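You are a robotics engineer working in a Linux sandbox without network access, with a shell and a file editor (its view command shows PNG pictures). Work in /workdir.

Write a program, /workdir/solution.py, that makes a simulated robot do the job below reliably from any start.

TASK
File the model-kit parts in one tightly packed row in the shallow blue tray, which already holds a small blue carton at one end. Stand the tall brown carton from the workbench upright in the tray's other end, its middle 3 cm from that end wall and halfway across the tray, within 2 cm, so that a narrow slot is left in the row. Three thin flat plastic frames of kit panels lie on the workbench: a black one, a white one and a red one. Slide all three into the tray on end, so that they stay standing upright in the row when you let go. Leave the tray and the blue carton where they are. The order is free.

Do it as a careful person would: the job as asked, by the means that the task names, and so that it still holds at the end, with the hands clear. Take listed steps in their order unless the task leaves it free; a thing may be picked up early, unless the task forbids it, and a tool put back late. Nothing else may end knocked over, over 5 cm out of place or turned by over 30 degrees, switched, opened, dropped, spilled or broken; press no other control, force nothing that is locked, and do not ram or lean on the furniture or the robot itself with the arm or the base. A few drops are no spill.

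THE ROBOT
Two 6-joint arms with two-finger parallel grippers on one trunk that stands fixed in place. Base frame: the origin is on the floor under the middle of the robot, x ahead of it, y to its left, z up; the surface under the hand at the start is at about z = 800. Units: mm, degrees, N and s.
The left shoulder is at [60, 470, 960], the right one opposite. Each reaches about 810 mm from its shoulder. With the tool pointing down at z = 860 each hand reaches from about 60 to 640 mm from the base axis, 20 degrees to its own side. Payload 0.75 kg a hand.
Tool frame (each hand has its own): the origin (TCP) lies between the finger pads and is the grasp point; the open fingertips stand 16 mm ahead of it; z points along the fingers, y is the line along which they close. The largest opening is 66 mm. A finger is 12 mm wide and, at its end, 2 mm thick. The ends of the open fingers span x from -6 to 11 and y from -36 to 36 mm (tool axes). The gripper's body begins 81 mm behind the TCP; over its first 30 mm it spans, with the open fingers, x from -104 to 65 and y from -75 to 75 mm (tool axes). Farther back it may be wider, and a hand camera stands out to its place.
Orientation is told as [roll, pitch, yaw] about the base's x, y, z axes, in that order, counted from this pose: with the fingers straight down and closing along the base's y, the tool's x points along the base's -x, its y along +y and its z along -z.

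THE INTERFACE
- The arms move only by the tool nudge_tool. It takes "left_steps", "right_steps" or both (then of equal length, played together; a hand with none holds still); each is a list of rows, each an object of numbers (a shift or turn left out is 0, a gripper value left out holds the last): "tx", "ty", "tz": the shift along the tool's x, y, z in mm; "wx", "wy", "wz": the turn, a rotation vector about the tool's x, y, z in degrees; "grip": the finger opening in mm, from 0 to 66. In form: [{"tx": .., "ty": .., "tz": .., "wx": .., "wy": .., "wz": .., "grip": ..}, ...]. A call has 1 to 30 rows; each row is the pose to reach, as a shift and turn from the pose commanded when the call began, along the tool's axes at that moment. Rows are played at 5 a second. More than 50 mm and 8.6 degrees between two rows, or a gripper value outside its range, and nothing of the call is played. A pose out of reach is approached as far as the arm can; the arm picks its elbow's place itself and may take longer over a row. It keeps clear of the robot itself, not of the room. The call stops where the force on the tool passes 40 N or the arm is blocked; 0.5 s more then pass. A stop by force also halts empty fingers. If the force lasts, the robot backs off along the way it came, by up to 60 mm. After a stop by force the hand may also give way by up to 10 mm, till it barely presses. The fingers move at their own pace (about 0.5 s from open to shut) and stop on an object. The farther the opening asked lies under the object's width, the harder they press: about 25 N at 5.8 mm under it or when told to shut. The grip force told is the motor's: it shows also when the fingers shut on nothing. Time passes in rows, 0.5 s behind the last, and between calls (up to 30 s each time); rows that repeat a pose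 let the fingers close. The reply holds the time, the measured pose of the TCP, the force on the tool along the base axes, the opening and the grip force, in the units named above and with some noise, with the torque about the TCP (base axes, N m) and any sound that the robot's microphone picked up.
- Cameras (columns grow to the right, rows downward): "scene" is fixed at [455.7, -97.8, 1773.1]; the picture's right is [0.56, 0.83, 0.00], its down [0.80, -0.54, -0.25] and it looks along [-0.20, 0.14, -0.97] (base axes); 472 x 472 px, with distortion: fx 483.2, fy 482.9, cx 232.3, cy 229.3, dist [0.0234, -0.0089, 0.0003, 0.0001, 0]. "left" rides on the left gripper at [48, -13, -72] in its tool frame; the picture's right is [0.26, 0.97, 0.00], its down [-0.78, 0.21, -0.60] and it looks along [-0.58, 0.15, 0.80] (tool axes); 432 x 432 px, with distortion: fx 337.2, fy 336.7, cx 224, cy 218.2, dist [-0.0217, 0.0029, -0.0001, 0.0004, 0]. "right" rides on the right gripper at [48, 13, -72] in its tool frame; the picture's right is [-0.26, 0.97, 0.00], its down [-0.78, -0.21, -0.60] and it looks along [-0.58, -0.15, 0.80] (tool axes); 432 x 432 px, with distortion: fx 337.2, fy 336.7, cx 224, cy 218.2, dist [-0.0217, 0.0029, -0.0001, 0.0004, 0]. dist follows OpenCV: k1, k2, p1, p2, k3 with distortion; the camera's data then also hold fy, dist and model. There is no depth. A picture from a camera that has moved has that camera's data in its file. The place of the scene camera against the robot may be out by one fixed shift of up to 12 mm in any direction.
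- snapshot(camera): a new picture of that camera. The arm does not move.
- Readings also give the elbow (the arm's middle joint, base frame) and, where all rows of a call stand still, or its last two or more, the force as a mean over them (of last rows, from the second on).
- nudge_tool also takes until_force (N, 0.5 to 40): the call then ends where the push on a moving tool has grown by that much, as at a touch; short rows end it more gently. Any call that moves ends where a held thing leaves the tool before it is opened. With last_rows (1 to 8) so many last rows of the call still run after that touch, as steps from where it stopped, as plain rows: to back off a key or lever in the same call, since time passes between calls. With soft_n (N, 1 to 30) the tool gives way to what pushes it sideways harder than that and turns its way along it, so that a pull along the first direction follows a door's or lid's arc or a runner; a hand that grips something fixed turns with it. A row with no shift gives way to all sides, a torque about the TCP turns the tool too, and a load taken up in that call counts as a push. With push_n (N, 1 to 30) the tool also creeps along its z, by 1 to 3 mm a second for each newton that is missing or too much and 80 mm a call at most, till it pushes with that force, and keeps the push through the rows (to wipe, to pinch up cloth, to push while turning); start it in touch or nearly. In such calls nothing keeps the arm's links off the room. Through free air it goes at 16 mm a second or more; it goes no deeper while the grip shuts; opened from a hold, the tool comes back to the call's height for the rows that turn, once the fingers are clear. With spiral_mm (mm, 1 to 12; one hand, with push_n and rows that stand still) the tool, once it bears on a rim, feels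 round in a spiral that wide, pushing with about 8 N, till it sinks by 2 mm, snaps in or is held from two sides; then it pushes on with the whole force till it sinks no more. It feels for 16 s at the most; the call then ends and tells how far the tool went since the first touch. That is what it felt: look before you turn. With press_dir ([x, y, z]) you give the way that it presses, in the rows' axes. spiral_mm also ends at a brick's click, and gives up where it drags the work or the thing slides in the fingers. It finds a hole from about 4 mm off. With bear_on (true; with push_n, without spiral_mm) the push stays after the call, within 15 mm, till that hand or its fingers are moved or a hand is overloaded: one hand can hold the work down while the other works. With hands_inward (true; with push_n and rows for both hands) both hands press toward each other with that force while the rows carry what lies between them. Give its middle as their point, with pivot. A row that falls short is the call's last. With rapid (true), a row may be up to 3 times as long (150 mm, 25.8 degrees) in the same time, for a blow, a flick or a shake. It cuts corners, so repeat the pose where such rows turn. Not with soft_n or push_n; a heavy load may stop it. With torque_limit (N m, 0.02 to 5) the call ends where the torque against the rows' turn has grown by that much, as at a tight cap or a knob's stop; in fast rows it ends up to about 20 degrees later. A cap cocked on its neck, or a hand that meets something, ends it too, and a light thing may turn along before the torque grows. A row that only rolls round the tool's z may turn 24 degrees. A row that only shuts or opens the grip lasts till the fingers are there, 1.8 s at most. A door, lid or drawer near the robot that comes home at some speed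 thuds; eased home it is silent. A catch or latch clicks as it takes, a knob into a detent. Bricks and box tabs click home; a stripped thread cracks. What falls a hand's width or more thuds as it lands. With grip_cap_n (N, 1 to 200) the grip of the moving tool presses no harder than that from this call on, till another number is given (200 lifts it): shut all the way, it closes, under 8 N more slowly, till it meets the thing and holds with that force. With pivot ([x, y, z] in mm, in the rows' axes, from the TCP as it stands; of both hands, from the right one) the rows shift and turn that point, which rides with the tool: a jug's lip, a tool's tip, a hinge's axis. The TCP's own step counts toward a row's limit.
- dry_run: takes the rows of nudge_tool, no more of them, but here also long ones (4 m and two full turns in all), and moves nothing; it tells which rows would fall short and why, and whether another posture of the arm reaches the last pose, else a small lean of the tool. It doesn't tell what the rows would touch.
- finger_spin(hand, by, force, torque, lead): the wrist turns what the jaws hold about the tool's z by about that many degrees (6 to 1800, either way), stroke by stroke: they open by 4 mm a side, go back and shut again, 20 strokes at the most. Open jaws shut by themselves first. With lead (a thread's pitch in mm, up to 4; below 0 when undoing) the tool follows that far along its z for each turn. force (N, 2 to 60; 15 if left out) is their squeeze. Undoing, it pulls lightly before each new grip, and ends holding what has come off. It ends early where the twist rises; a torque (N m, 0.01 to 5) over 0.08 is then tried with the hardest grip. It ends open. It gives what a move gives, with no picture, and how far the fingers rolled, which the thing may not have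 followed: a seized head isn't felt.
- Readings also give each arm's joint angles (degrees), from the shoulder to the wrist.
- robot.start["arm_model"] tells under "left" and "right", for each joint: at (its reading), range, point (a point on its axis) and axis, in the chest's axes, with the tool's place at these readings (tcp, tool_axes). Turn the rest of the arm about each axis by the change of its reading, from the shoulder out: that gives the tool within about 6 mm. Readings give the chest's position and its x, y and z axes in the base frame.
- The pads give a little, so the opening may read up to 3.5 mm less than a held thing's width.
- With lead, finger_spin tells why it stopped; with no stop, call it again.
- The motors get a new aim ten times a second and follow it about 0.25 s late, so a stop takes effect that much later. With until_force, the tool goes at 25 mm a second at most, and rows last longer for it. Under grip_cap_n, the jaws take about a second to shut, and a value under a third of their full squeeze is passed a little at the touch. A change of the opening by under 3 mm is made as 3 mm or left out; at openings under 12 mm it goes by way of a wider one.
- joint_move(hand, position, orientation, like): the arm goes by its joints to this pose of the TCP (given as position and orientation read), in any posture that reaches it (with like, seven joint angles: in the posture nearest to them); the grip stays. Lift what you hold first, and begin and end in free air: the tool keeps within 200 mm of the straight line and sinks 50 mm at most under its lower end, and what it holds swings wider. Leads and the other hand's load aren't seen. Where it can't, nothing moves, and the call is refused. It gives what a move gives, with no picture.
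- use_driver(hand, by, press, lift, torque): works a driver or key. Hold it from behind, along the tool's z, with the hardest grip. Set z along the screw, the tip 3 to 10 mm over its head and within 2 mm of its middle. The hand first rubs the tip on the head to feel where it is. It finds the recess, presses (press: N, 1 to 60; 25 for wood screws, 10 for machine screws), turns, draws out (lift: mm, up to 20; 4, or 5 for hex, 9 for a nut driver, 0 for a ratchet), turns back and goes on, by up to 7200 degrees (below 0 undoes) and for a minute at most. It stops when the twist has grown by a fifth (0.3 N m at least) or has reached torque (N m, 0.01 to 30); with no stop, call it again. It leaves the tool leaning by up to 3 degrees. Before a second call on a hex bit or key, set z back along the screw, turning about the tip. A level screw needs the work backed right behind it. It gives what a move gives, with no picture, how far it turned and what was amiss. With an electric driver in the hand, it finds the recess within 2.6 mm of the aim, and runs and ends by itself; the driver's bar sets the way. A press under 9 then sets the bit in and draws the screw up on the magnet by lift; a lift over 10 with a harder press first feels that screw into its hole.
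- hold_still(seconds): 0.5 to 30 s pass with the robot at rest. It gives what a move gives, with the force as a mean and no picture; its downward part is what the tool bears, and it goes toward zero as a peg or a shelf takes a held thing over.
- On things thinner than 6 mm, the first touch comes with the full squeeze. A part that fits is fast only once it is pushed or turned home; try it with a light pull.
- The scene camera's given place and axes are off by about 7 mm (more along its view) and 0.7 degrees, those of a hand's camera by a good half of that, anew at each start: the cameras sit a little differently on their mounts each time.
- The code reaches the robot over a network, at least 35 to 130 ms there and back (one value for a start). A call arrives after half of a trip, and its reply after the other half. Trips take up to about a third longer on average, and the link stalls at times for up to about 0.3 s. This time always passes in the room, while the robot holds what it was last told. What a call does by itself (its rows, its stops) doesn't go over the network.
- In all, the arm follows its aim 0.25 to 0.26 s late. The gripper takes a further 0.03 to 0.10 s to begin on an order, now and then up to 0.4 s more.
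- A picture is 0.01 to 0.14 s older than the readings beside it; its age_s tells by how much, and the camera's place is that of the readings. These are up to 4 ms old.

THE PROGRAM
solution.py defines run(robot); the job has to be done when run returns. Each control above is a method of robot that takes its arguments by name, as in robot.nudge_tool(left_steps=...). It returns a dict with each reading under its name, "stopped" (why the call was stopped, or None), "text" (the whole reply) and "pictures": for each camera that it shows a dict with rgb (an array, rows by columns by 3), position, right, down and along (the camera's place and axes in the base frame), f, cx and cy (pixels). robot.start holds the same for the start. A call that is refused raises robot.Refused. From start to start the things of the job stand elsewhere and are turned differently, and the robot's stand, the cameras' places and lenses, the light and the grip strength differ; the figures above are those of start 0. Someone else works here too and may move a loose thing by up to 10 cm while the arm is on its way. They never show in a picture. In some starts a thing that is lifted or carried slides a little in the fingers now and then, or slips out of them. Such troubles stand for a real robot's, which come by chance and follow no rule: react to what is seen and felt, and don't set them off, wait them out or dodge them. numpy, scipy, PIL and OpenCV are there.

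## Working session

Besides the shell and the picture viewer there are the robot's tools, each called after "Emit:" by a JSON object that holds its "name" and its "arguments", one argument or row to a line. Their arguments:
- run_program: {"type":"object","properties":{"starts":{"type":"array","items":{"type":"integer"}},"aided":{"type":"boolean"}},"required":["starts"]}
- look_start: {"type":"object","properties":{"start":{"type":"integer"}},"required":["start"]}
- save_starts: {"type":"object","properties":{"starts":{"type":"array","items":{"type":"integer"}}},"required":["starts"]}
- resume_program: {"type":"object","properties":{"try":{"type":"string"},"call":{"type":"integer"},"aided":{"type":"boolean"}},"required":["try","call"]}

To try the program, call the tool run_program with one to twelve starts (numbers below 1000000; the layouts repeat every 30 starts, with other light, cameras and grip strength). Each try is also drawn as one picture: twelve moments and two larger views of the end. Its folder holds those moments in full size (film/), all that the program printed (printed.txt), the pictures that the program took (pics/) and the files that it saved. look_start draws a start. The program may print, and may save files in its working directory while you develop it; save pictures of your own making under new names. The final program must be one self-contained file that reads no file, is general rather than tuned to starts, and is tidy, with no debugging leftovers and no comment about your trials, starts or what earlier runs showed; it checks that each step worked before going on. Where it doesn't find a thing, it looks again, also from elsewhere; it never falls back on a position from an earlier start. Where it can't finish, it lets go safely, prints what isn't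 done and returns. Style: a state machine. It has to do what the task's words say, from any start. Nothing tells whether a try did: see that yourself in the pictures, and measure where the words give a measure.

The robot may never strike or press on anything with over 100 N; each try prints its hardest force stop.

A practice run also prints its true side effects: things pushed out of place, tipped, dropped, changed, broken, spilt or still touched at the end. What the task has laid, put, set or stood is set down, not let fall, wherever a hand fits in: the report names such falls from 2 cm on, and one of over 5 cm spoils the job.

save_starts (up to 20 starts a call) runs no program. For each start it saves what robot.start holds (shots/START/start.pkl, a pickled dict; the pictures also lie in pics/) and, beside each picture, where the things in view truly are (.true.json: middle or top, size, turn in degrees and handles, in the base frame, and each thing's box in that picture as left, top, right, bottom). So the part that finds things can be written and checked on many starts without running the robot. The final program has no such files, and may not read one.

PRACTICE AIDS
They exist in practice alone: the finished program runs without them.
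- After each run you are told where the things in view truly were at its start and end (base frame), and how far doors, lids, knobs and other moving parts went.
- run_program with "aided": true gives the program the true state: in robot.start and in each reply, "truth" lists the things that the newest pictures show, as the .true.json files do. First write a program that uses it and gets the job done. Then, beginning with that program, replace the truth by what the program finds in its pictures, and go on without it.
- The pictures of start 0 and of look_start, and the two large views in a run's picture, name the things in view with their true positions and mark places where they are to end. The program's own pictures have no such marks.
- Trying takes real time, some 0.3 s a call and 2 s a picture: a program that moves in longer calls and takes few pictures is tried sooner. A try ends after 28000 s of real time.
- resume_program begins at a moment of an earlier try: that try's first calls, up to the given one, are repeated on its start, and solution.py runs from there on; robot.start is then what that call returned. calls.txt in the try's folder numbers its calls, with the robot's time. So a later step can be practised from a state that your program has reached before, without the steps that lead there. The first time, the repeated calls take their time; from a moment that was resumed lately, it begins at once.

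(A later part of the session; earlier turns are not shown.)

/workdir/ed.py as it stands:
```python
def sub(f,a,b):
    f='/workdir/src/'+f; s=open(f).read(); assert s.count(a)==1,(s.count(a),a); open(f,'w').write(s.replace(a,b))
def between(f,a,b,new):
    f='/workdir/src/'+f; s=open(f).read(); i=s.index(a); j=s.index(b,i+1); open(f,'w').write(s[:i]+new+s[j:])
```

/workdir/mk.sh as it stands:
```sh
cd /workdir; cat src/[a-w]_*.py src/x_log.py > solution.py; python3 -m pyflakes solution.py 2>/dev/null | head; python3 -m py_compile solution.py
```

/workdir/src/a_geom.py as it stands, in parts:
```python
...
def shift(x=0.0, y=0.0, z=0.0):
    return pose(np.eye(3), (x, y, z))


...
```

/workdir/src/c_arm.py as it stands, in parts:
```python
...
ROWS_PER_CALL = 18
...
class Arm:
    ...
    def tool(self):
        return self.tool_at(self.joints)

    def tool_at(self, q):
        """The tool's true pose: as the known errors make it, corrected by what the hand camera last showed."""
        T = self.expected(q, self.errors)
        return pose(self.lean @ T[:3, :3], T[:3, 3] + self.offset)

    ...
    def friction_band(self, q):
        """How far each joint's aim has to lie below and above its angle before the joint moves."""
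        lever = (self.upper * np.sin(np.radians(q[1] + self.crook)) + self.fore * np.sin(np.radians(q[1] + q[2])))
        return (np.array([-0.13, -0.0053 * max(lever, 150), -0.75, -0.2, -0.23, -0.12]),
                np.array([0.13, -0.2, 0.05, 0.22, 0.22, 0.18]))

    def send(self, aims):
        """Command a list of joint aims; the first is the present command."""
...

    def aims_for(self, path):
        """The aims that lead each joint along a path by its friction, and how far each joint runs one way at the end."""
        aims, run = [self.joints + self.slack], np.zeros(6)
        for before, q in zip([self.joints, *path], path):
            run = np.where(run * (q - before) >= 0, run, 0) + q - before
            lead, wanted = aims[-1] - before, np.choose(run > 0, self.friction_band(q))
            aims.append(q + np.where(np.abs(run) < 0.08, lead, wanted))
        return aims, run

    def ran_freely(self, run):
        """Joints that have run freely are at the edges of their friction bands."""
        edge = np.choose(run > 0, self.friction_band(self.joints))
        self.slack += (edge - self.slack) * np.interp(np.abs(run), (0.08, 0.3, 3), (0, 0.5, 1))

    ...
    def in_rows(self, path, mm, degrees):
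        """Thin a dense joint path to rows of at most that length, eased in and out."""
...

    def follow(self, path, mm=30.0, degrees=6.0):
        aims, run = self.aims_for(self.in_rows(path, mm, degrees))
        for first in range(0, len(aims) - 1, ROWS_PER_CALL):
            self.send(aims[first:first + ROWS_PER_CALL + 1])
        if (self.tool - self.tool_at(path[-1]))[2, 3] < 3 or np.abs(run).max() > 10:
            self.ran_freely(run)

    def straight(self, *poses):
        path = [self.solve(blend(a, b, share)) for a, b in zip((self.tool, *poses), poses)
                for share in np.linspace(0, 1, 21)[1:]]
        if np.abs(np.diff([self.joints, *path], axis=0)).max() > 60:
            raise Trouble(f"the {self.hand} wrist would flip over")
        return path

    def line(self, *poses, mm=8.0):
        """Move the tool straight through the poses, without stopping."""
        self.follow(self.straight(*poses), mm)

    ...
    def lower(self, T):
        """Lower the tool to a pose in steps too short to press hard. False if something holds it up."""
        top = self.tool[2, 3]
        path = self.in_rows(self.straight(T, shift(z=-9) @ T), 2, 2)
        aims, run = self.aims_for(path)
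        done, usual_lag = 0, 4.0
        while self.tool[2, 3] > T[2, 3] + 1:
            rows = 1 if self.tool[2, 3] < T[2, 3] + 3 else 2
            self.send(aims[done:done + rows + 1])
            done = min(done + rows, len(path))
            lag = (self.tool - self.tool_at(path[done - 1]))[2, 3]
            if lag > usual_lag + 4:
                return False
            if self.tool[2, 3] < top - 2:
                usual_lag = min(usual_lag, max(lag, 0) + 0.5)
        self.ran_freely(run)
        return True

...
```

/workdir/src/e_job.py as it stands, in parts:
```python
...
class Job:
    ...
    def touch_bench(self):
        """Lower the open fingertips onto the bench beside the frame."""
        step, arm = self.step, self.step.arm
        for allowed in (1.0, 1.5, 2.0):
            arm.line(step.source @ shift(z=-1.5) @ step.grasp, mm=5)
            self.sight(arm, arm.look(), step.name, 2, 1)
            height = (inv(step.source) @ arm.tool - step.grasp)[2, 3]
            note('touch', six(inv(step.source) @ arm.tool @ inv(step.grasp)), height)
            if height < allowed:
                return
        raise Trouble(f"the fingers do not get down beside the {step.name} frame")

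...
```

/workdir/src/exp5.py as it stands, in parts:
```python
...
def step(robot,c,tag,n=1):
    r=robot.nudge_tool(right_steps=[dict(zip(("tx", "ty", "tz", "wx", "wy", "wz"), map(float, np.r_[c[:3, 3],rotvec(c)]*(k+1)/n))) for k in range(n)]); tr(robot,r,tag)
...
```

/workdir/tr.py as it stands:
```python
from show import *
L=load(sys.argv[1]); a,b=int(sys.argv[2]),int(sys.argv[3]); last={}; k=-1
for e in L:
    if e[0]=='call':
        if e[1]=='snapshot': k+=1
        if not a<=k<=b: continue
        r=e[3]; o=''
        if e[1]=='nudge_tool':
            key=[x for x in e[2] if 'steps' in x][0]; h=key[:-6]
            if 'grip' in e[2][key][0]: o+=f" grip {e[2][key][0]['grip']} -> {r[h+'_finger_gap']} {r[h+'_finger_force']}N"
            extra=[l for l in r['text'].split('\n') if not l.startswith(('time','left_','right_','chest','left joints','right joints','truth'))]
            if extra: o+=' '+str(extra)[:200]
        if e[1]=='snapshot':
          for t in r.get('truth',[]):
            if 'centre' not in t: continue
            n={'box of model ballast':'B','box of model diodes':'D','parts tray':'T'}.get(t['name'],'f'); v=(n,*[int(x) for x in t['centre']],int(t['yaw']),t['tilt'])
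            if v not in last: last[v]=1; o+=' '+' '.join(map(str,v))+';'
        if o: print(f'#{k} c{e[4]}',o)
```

```bash
cd /workdir && python show.py 017_start25 t19:38 | cut -c1-260; python tr.py 017_start25 21 30 | cut -c1-200; echo; python show.py 017_start19 t44:58 | cut -c1-260; python tr.py 017_start19 46 52 | cut -c1-200
```

```text
#19 c86 <black 0.83 0.95> | hold [1.1 0.3 -0.7 0.1 -0.3 0.6] | OFFER_FRAME
#20 c91 <black 0.83 0.97> | hold [1. 0.3 -0.7 0.2 -0.3 0.7] <blue 0.86 0.96> | [1. 1. -0.6] | foot [2.8 -15.3 119. 0.3 -0.1 -0.5]
#21 c94 <black 0.87 0.98> | hold [0.7 0.3 -0.8 0.2 0.1 0.7] <blue 0.80 0.96> | [0.8 1. -0.1] | foot [0.8 -13. 84.1 -0. -0.2 0.1] | AIM_FRAME
#22 c103 <black 0.88 0.98> | hold [0.9 0.3 -0.8 0.1 -0.1 0.7] <blue 0.95 0.96> | [1.3 1.1 0.3] | edge 0.31 -1.01 7.74 | foot [1.3 7.1 78.4 -0.1 0.2 -0.4] | SLIDE_FRAME
#23 c109 <black 0.84 0.99> | hold [0.6 0.3 -0.8 0.1 0.2 0.7] <blue 0.95 0.96> | [1.4 1.3 0.5] | edge 0.17 -0.62 6.99 | foot [1. 8.1 70.3 0.2 0.3 -0.3]
#24 c113 <black 0.85 0.98> | hold [1.1 0.3 -0.8 0.1 -0.2 0.6] <blue 0.95 0.96> | [1.5 1.3 0.6] | edge 0.18 -0.48 4.59 | foot [0.1 5.7 66.3 -0.5 0.1 -0.1] | CATCH [1.7 6.1 65.2]
#25 c120 <black 0.88 0.99> | hold [0.8 0.3 -0.8 0.1 -0. 0.7] <blue 0.95 0.96> | [1.5 0.9 0.2] | edge 0.13 -0.49 7.70 | foot [2.6 6.5 80.2 1.2 -1.5 -0.1] | AIM_FRAME
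#26 c126 <black 0.88 0.99> | hold [0.8 0.3 -0.8 0.2 -0. 0.7] <blue 0.96 0.96> | [1.5 1.1 0.1] | edge 0.14 -0.81 9.64 | foot [0.3 7.5 82.9 0.8 -0.9 0.3] | SLIDE_FRAME | CATCH [0.6 8.8 83.4]
#27 c132 <black 0.83 0.97> | hold [1.2 0.3 -0.8 0.1 -0.4 0.6] <blue 0.94 0.98> | [1.6 1. 0.3] | edge 0.40 -1.03 18.06 | foot [0.3 9.3 98.6 1.5 -1.7 0.6] | AIM_FRAME
#28 c142 <black 0.85 1.00> | hold [0.7 0.3 -0.8 0.2 0.2 0.7] <blue 0.94 0.96> | [1.4 1.1 0.4] | edge 0.26 -0.54 14.89 | foot [3.5 8.1 93.6 2. -1.9 -0.2]
#29 c152 <black 0.83 1.00> | hold [0.7 0.3 -0.8 0.2 0.2 0.7] <blue 0.95 0.97> | [1.7 1.2 0.2] | edge 0.33 -0.54 13.01 | foot [0.9 7.2 91.9 1.3 -1.3 -0. ] | SLIDE_FRAME | CATCH [1.1 8. 90.7]
#30 c159 <black 0.83 0.97> | hold [1.2 0.3 -0.8 0.1 -0.3 0.6] <blue 0.93 0.98> | [1.8 0.9 0.3] | edge 0.55 -1.42 20.69 | foot [2.2 8.4 106.2 2.1 -2.7 0. ] | AIM_FRAME
#31 c169 <black 0.87 0.99> | hold [0.8 0.3 -0.8 0.1 0.1 0.6] <blue 0.95 0.96> | [1.5 1.1 0.1] | edge 0.23 -0.80 13.91 | foot [1.7 7.7 92.7 1.7 -1.6 -0. ] | SLIDE_FRAME | CATCH [2.6 8.6 91.9]
#32 c176 <black 0.85 0.97> | hold [1.1 0.3 -0.8 0.1 -0.3 0.6] <blue 0.96 0.98> | [1.9 1.2 0.4] | edge 0.48 -0.71 21.93 | foot [2.7 9. 107. 2.8 -2.7 -0.2] | AIM_FRAME
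#33 c186 <black 0.85 0.98> | hold [0.7 0.3 -0.8 0.2 0.2 0.7] <blue 0.95 0.96> | [1.7 1.1 0.2] | edge 0.32 -0.96 14.47 | foot [0.8 7.8 93.7 1.7 -1.4 -0. ] | SLIDE_FRAME | CATCH [1.2 9.1 94.6]
#34 c192 <black 0.86 0.97> | hold [1.1 0.3 -0.8 0.1 -0.2 0.6] <blue 0.95 0.98> | [1.7 1.1 0.4] | edge 0.59 -1.47 21.48 | foot [0.9 8.1 108.8 2.2 -2.3 0.1] | AIM_FRAME
#35 c202 <black 0.85 1.00> | hold [0.7 0.3 -0.8 0.2 0.2 0.7] <blue 0.94 0.96> | [1.8 0.9 0.2] | edge 0.24 -0.79 14.74 | foot [1.5 8.1 93.6 1.9 -1.2 -0.6] | SLIDE_FRAME | CATCH [2.6 9.1 92.4]
#36 c209 <black 0.86 0.98> | hold [1. 0.3 -0.8 0.1 -0.2 0.6] <blue 0.95 0.98> | [2. 0.9 0.3] | edge 0.57 -0.74 21.75 | foot [4.4 8.5 107.9 2.5 -2.3 -1.1] | AIM_FRAME
#37 c219 <black 0.83 0.97> | hold [1.2 0.3 -0.8 0.1 -0.4 0.6] <blue 0.95 0.96> | [1.8 0.9 0.2] | edge 0.45 -1.25 16.96 | foot [1.4 9. 96.5 1.5 -1.3 -0.1] | SLIDE_FRAME | SLIDE_FRAME: the black frame is held up on its way down | RECOVER | LAY_DOWN | down [-0.7 
#21 c94  B 403 35 849 0 0; f 404 -16 929 0 90; f 276 278 801 2 0; f 404 293 801 -61 0; D 402 -32 839 -90 0; T 403 -2 812 -90 0;
#22 c103  f 405 5 924 -1 90;
#23 c109  f 405 5 915 0 90;
#24 c113  f 403 3 912 0 90;
#25 c120  f 405 3 925 0 91;
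#26 c126  f 403 4 928 0 91;
#27 c132  f 402 5 944 0 92;
#28 c142  f 405 4 939 0 92;
#29 c152  f 403 3 937 0 91;
#30 c159  f 403 4 952 0 92;

#44 c213 <white 0.90 0.87> | hold [-0.1 -0.1 -0.5 -0. 0.3 -0.2] <blue 0.95 0.96> | [1. 1.5 0.7] | foot [-1.7 -13.7 118.6 -0.3 0.1 -0.2]
#45 c216 <white 0.89 0.86> | hold [-0. -0.1 -0.5 -0.1 0.3 -0.2] <blue 0.95 0.96> | [1.1 1.2 0.9] | foot [1.5 -11.9 85.2 -0.3 -0.1 -0.4] | AIM_FRAME
#46 c223 <white 0.88 0.77> | hold [-0.2 -0.1 -0.6 -0. 0.5 -0.2] <blue 0.96 0.97> | [1.2 1.2 0.9] | edge 0.09 -0.10 6.89 | foot [0. 6.8 77.9 0.4 0.2 -0. ] | SLIDE_FRAME
#47 c228 <white 0.89 0.74> | hold [-0.2 -0.1 -0.6 -0. 0.6 -0.2] <blue 0.97 0.98> | [1.2 1. 1.2] | edge -0.05 -0.28 5.48 | foot [-0.7 6.8 69.9 0.5 0.4 0. ]
#48 c232 <white 0.90 0.68> | hold [-0.2 -0.1 -0.6 -0.1 0.6 -0.2] <blue 0.97 0.97> | [1.1 1.1 1.1] | edge -0.04 -0.13 3.70 | foot [-1. 5. 66.1 0.3 0.2 -0. ] | CATCH [0.7 5.1 64.9]
#49 c239 <white 0.88 0.83> | hold [-0.2 -0.1 -0.6 0. 0.5 -0.2] <blue 0.97 0.96> | [1. 1.2 0.9] | edge -0.09 -0.23 7.74 | foot [3. 5.7 83.8 1.4 -1.7 -0.2] | AIM_FRAME
#50 c248 <white 0.85 0.86> | hold [-0. -0.1 -0.5 -0. 0.2 -0.2] <blue 0.97 0.97> | [1.1 1.1 1.3] | edge 0.02 -0.19 9.49 | foot [1.3 5.8 88.8 0.3 -0.7 0. ] | SLIDE_FRAME | CATCH [2.6 5. 86.9]
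#51 c254 <white 0.83 0.87> | hold [0.1 -0.2 -0.6 -0.1 0.1 -0.2] <blue 0.96 0.97> | [0.8 1.1 1.3] | edge 0.11 -0.44 14.94 | foot [3.7 5.2 105. 1. -2.2 -0.2] | AIM_FRAME
#52 c264 <white 0.83 0.86> | hold [0.1 -0.1 -0.6 -0. 0.2 -0.2] <blue 0.96 0.96> | [1.1 1.1 1.2] | edge 0.13 -0.24 11.81 | foot [3.1 5.2 96. 1.2 -1.8 -0.4]
#53 c275 <white 0.82 0.86> | hold [0.1 -0.1 -0.6 -0.1 0.1 -0.2] <blue 0.96 0.96> | [1.2 1.1 1.3] | edge 0.11 -0.25 12.42 | foot [4.1 5.8 95.8 1.3 -2.5 0. ]
#54 c285 <white 0.81 0.86> | hold [0.1 -0.1 -0.6 -0.1 0.1 -0.2] <blue 0.96 0.96> | [1.1 1.1 1.1] | edge 0.15 -0.41 10.36 | foot [4.4 4.4 94.1 1.1 -2.1 -0.3]
#55 c295 <white 0.83 0.86> | hold [0.1 -0.1 -0.6 -0.1 0.1 -0.2] <blue 0.96 0.96> | [0.9 1.2 1.3] | edge 0.12 -0.39 13.45 | foot [3.8 6.2 97.7 1.3 -2.1 0. ]
#56 c305 <white 0.81 0.86> | hold [0.1 -0.1 -0.6 -0.1 0.1 -0.2] <blue 0.96 0.96> | [1.3 1.1 1.3] | edge 0.10 -0.23 10.06 | foot [4.1 4.2 93.9 1.1 -2. -0.3]
#57 c315 <white 0.82 0.87> | hold [0.1 -0.1 -0.6 -0.1 0.2 -0.2] <blue 0.95 0.97> | [1. 0.9 1.2] | edge 0.09 -0.30 9.54 | foot [3.5 3.8 93.7 1. -1.8 -0.2] | AIM_FRAME: the white frame does not come to rest over the slot | RECOVER | LAY_DOWN | down [1. 0.6 2.3 0
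#46 c223  B 453 36 849 -1 0; f 452 9 849 180 90; f 452 6 922 179 90; f 403 355 801 -110 0; D 452 -31 839 -91 0; T 452 -1 812 -91 0;
#47 c228  f 452 6 914 179 90;
#48 c232  f 451 4 910 179 90;
#49 c239  f 454 4 928 179 91;
#50 c248  f 453 5 933 179 90;
#51 c254  f 454 4 949 179 91;
#52 c264  f 454 4 940 179 91;
```

```bash
cd /workdir && cat cl.py; python cl.py 017_start25 right 108:132 | cut -c1-200
```

```text
from show import *
L=load(sys.argv[1]); h=sys.argv[2]; ids=eval('np.r_['+sys.argv[3]+']')
for e in L:
    if e[0]=='call' and e[4] in ids and h+'_position' in e[3]:
        r=e[3]; print(e[4],e[1][:5],len(e[2].get(h+'_steps',[])),r['time'],r[h+'_position'],r[h+'_orientation'],r[h+'_force'],r[h+'_finger_gap'],r[h+'_finger_force'],[l for l in r['text'].split('\n') if 'sound' in l or 'heard' in l])
108 hold_ 0 179.4 [396.9, -9.0, 945.7] [0.8, 57.5, -88.3] [2.8, 1.5, 5.9] 54.4 8.4 []
110 nudge 2 181.2 [396.2, -9.6, 943.9] [0.7, 57.5, -88.3] [2.4, 2.3, 5.9] 54.4 8.1 []
111 nudge 1 182.0 [395.6, -10.6, 942.0] [1.2, 57.3, -87.7] [13.7, 12.7, -4.7] 54.4 8.1 []
112 hold_ 0 183.1 [395.6, -10.6, 942.2] [1.3, 57.2, -87.7] [12.4, 11.6, -5.4] 54.4 7.3 []
114 nudge 2 184.8 [395.9, -11.3, 940.9] [1.5, 57.3, -87.6] [9.7, 8.2, -1.0] 54.4 8.2 []
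115 nudge 2 185.9 [395.9, -11.2, 940.9] [2.1, 57.5, -87.1] [6.9, 6.2, 1.9] 54.4 8.5 []
116 nudge 2 186.9 [395.7, -11.7, 940.5] [2.4, 57.8, -86.7] [5.9, 5.6, 2.6] 54.4 7.2 []
117 nudge 2 187.9 [395.6, -11.4, 940.8] [2.8, 58.0, -86.3] [4.7, 3.7, 4.4] 54.4 8.3 []
118 nudge 3 189.1 [395.5, -11.8, 955.6] [4.5, 58.6, -84.9] [-1.1, 1.2, -9.5] 54.4 8.4 []
119 hold_ 0 190.3 [395.5, -11.8, 955.6] [4.5, 58.6, -84.9] [-1.4, 0.1, -8.4] 54.4 8.1 []
121 nudge 1 191.8 [395.4, -10.9, 959.2] [1.9, 57.6, -87.0] [-6.4, -5.0, -4.9] 54.4 8.2 []
122 nudge 2 192.8 [394.9, -9.9, 960.2] [2.4, 58.0, -86.4] [8.7, 6.3, -0.6] 54.4 8.4 []
123 nudge 2 193.8 [394.7, -10.5, 958.6] [2.8, 57.9, -86.0] [8.8, 5.5, 0.7] 54.4 8.0 []
124 nudge 2 194.8 [394.7, -10.3, 958.6] [3.3, 58.2, -85.6] [6.6, 3.6, 3.1] 54.4 8.3 []
125 hold_ 0 195.9 [394.6, -10.3, 958.5] [3.3, 58.2, -85.6] [6.2, 3.8, 3.1] 54.4 8.0 []
127 nudge 2 197.6 [394.6, -10.3, 958.6] [3.3, 58.2, -85.6] [4.2, 4.5, 0.1] 54.4 8.1 []
128 nudge 2 198.6 [394.7, -9.7, 958.8] [3.4, 58.4, -85.5] [7.0, 5.2, 1.3] 54.4 8.3 []
129 nudge 2 199.7 [394.4, -9.6, 958.8] [3.9, 58.6, -84.9] [5.0, 4.2, 3.7] 54.4 7.7 []
130 nudge 3 200.9 [393.5, -9.4, 973.4] [5.0, 59.2, -83.8] [-0.4, 1.1, -8.5] 54.4 8.1 []
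131 hold_ 0 202.0 [393.6, -9.4, 973.9] [5.1, 59.2, -83.7] [0.0, -0.7, -8.6] 54.4 7.7 []
```

```bash
cd /workdir && cat t_j2.py; python t_j2.py 017_start25 104:132 | cut -c1-220
```

```text
from show import *
class R: pass
np.set_printoptions(precision=2,suppress=True,linewidth=200,sign=' ',floatmode='fixed')
L=load(sys.argv[1]); r=R(); r.start=L[0][3]; a=Arm(r,'right'); ids=eval('np.r_['+sys.argv[2]+']'); q0=None
for e in L:
    if e[0]=='call' and 'right_position' in e[3] and e[4] in ids:
        a.read(e[3]); 
        if q0 is None: q0=a.joints
        rows=e[2].get('right_steps',[])
        print(e[4],e[1][:4],len(rows),a.joints-q0, np.array([rows[-1].get(k,0) for k in ("tx","ty","tz","wx","wy","wz")]) if rows else '', a.force); q0=a.joints
print(q0)
104 nudg 2 [ 0.00  0.00  0.00  0.00  0.00  0.00] [-1.16  0.45  1.06 -0.08  0.07 -0.06] [-0.60  0.70  5.10]
105 nudg 2 [-0.01  0.22  0.11  0.46  0.01 -0.61] [-2.63 -0.13  1.64  0.02 -0.01 -0.00] [ 2.10  2.00  6.00]
106 nudg 1 [ 0.01  0.14  0.07  0.22 -0.07 -0.29] [-1.58 -0.08  0.98  0.01 -0.00 -0.00] [ 1.90  1.20  5.90]
107 nudg 1 [-0.00  0.22  0.19  0.43 -0.12 -0.59] [-1.64 -0.08  1.02  0.01 -0.00 -0.00] [ 3.00  1.10  6.50]
108 hold 0 [ 0.00  0.00  0.00  0.00  0.00  0.00]  [ 2.80  1.50  5.90]
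110 nudg 2 [-0.03  0.06  0.29  0.33  0.02 -0.49] [-1.74 -0.44 -0.32  0.01 -0.07 -0.22] [ 2.40  2.30  5.90]
111 nudg 1 [-0.01 -0.01  0.32  0.03 -0.11 -0.55] [ 16.25   0.05 -11.26  -0.89   1.31  -1.49] [13.70 12.70 -4.70]
112 hold 0 [ 0.05 -0.07  0.01 -0.16 -0.14  0.18]  [12.40 11.60 -5.40]
114 nudg 2 [-0.08  0.05  0.28  0.50 -0.12 -0.68] [-9.43 -0.51  5.54  0.40 -0.52  0.56] [ 9.70  8.20 -1.00]
115 nudg 2 [ 0.02 -0.05  0.22  0.55 -0.19 -0.77] [-2.31 -0.23  1.14  0.04  0.06 -0.02] [ 6.90  6.20  1.90]
116 nudg 2 [-0.10  0.01  0.27  0.71  0.12 -0.97] [-2.63 -0.71  1.69  0.08  0.08 -0.06] [ 5.90  5.60  2.60]
117 nudg 2 [ 0.02 -0.01  0.10  0.42 -0.04 -0.56] [-3.32 -0.27  1.62  0.03  0.09 -0.03] [ 4.70  3.70  4.40]
118 nudg 3 [-0.01 -1.61 -0.08 -0.70  0.11  0.91] [ 34.72   2.50 -19.22  -1.21   2.24  -2.53] [-1.10  1.20 -9.50]
119 hold 0 [ 0.00  0.00  0.00  0.00  0.00  0.00]  [-1.40  0.10 -8.40]
121 nudg 1 [ 0.07  0.02 -1.52 -3.32  0.98  4.50] [-4.59 -2.63  5.36  1.40 -1.89  1.86] [-6.40 -5.00 -4.90]
122 nudg 2 [ 0.06 -0.01  0.06  0.66  0.01 -0.79] [-6.21 -1.44  1.69 -0.11 -0.26  0.49] [ 8.70  6.30 -0.60]
123 nudg 2 [-0.01  0.02  0.26  0.17 -0.15 -0.52] [-2.57 -0.15  1.59  0.02 -0.01 -0.00] [ 8.80  5.50  0.70]
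124 nudg 2 [ 0.01 -0.02  0.24  0.72 -0.17 -0.86] [-3.02 -0.18  1.88  0.03 -0.01 -0.00] [ 6.60  3.60  3.10]
125 hold 0 [ 0.01 -0.00  0.03  0.03 -0.01 -0.03]  [ 6.20  3.80  3.10]
127 nudg 2 [ 0.00 -0.01 -0.01 -0.02  0.00  0.02] [ 5.16  0.09 -2.90 -0.31  0.64 -0.67] [ 4.20  4.50  0.10]
128 nudg 2 [ 0.02  0.07 -0.03  0.34  0.00 -0.31] [-2.38 -0.18  1.44  0.02 -0.00 -0.00] [ 7.00  5.20  1.30]
129 nudg 2 [-0.01 -0.00  0.14  0.46  0.02 -0.73] [-3.01 -0.22  1.82  0.03 -0.01 -0.00] [ 5.00  4.20  3.70]
130 nudg 3 [ 0.02 -1.39 -0.41 -0.88  0.48  1.31] [ 33.67   1.86 -18.27  -0.85   2.11  -2.25] [-0.40  1.10 -8.50]
131 hold 0 [-0.01 -0.04 -0.04 -0.07  0.02  0.05]  [ 0.00 -0.70 -8.60]
[ 40.77  23.54  93.36  72.81  43.29  79.06]
```

```bash
cd /workdir && python - <<'E'
from ed import *
between('c_arm.py','    def aims_for(self, path):','    def ran_freely','''    def aims_for(self, path):
        """The aims that lead each joint along a path by its friction, and how far it has run one way at each."""
        aims, runs = [self.joints + self.slack], [np.zeros(6)]
        for before, q in zip([self.joints, *path], path):
            run = np.where(runs[-1] * (q - before) >= 0, runs[-1], 0) + q - before
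            lead, wanted = aims[-1] - before, np.choose(run > 0, self.friction_band(q))
            aims.append(q + np.where(np.abs(run) < 0.08, lead, wanted))
            runs.append(run)
        return aims, runs

''')
between('c_arm.py','    def follow(self','    def straight','''    def follow(self, path, mm=30.0, degrees=6.0):
        top, goal = self.tool[2, 3], self.tool_at(path[-1])[2, 3]
        aims, runs = self.aims_for(self.in_rows(path, mm, degrees))
        for first in range(0, len(aims) - 1, ROWS_PER_CALL):
            self.send(aims[first:first + ROWS_PER_CALL + 1])
        run, beyond = runs[-1], self.joints - path[-1]
        held_up = goal < min(top, self.tool[2, 3] - 3) and np.abs(run).max() < 10
        if not held_up:
            self.ran_freely(run + beyond * (run * beyond > 0))

''')
sub('c_arm.py','''        aims, run = self.aims_for(path)
        done,''','''        path[:, 1] = np.maximum.accumulate(np.maximum(path[:, 1], self.joints[1]))     # the shoulder never turns back
        aims, runs = self.aims_for(path)
        done,''')
sub('c_arm.py','''        self.ran_freely(run)
        return True''','''        self.ran_freely(runs[done])
        return True''')
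E
sh mk.sh; python show.py 017_start21 t42:50 | cut -c1-250;  python tr.py 017_start21 42 49 | cut -c1-200; python show.py 017_start21 '44:49' 1.0
```

```text
#42 c211 | white [318 154 44] 0.99 0.79 | red [396 249 142] 0.98 0.91 | PLAN | step white right OFFER_FRAME 0.97 30 None | APPROACH
#43 c215 <white 0.89 0.89> | [-0.3 -1.1 -2.8]
#44 c218 <white 0.91 0.79> | [0.5 -0.7 -1.6] | miss [-2.4 -1. 16. -0.2 0.3 -0.2]
#45 c221 <white 0.88 0.75> | [0.6 -0.6 -1.5] | miss [0. -0.3 -3.1 0. 0.1 0.3] | GRASP
#46 c224 <white 0.83 0.74> | [0.3 -1. -1.4] | touch [0.5 -0.6 2.4 0.1 -0.1 0.1] 2.31
#47 c227 <white 0.84 0.75> | [0.6 -0.7 -1.5] | touch [3.6 0.5 2.8 0.2 -0.5 -0.1] 2.49
#48 c230 <white 0.83 0.74> | [0.3 -0.7 -1.7] | touch [0.9 0.7 3.6 0. -0.4 -0.2] 3.32 | GRASP: the fingers do not get down beside the white frame | RECOVER | SURVEY
#49 c237 | white [318 154 44] 0.99 0.79 | red [396 249 142] 0.98 0.90 | PLAN | step white right OFFER_FRAME 0.97 30 None | APPROACH
#42 c211  B 403 37 849 0 0; f 403 10 849 180 90; f 316 159 801 -45 0; f 394 255 801 53 0;
#43 c215  T 402 0 812 -90 0; D 402 -30 839 -90 0;
#48 c232  grip 66.0 -> 65.9 0.1N
```

View /workdir/m1.png

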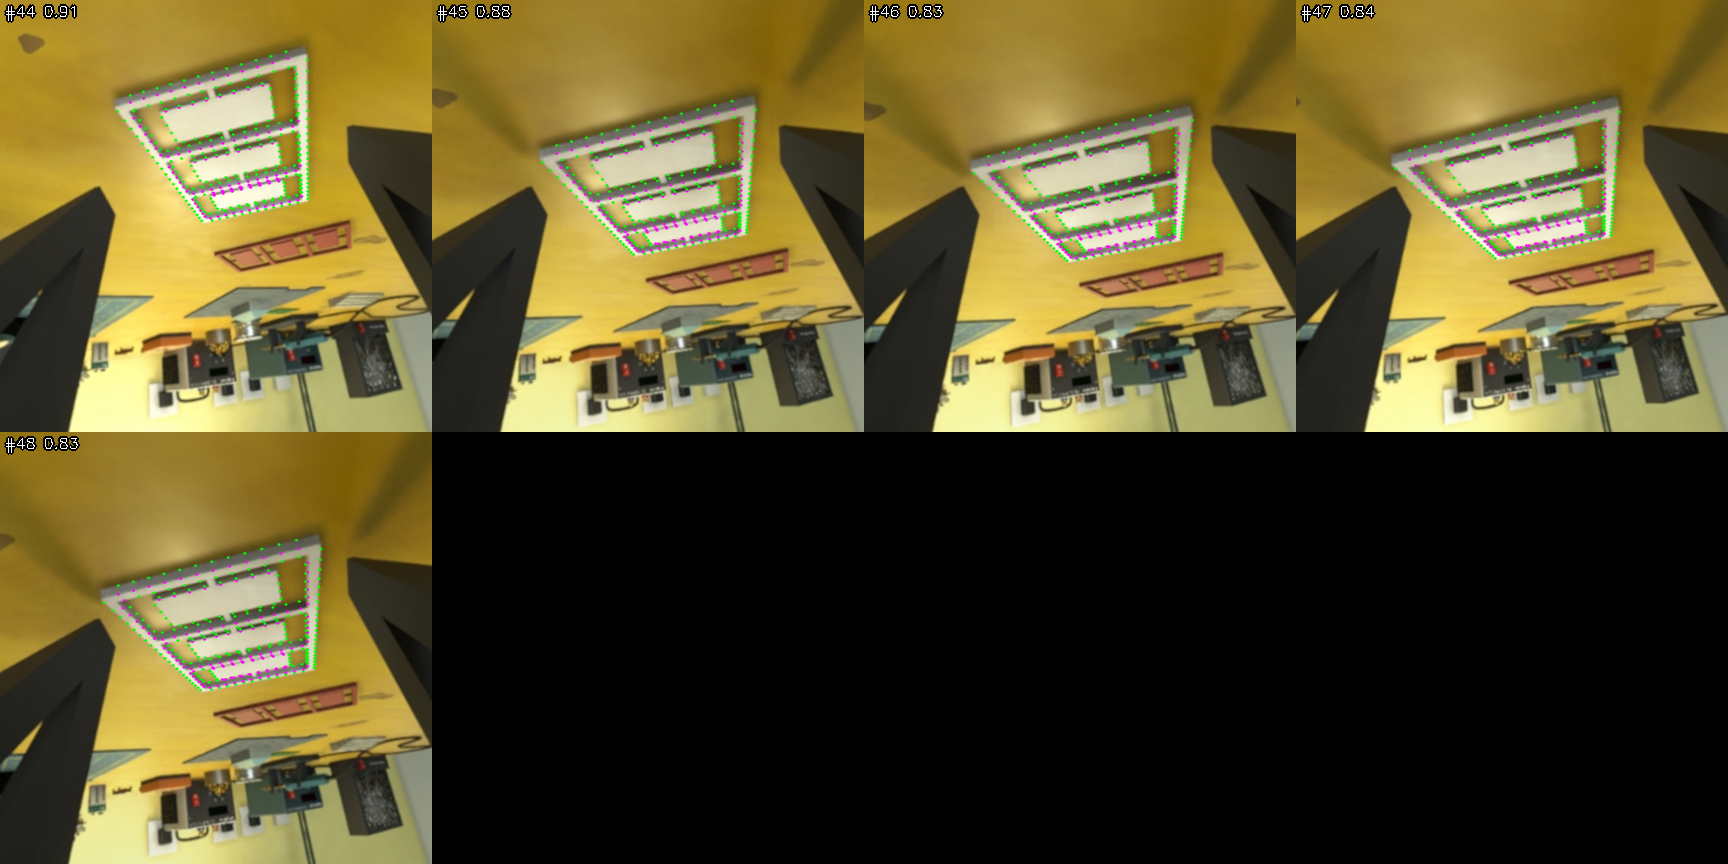

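```bash
cd /workdir && python - <<'E'
from ed import *
sub('e_job.py','''        step, arm = self.step, self.step.arm
        for allowed in (1.0, 1.5, 2.0):
            arm.line(step.source @ shift(z=-1.5) @ step.grasp, mm=5)''','''        step, arm = self.step, self.step.arm
        for press, allowed in ((1.5, 1.0), (3.0, 1.5), (5.0, 2.0)):
            arm.line(step.source @ shift(z=-press) @ step.grasp, mm=5)''')
E
sh mk.sh
```

```text
(no output)
```

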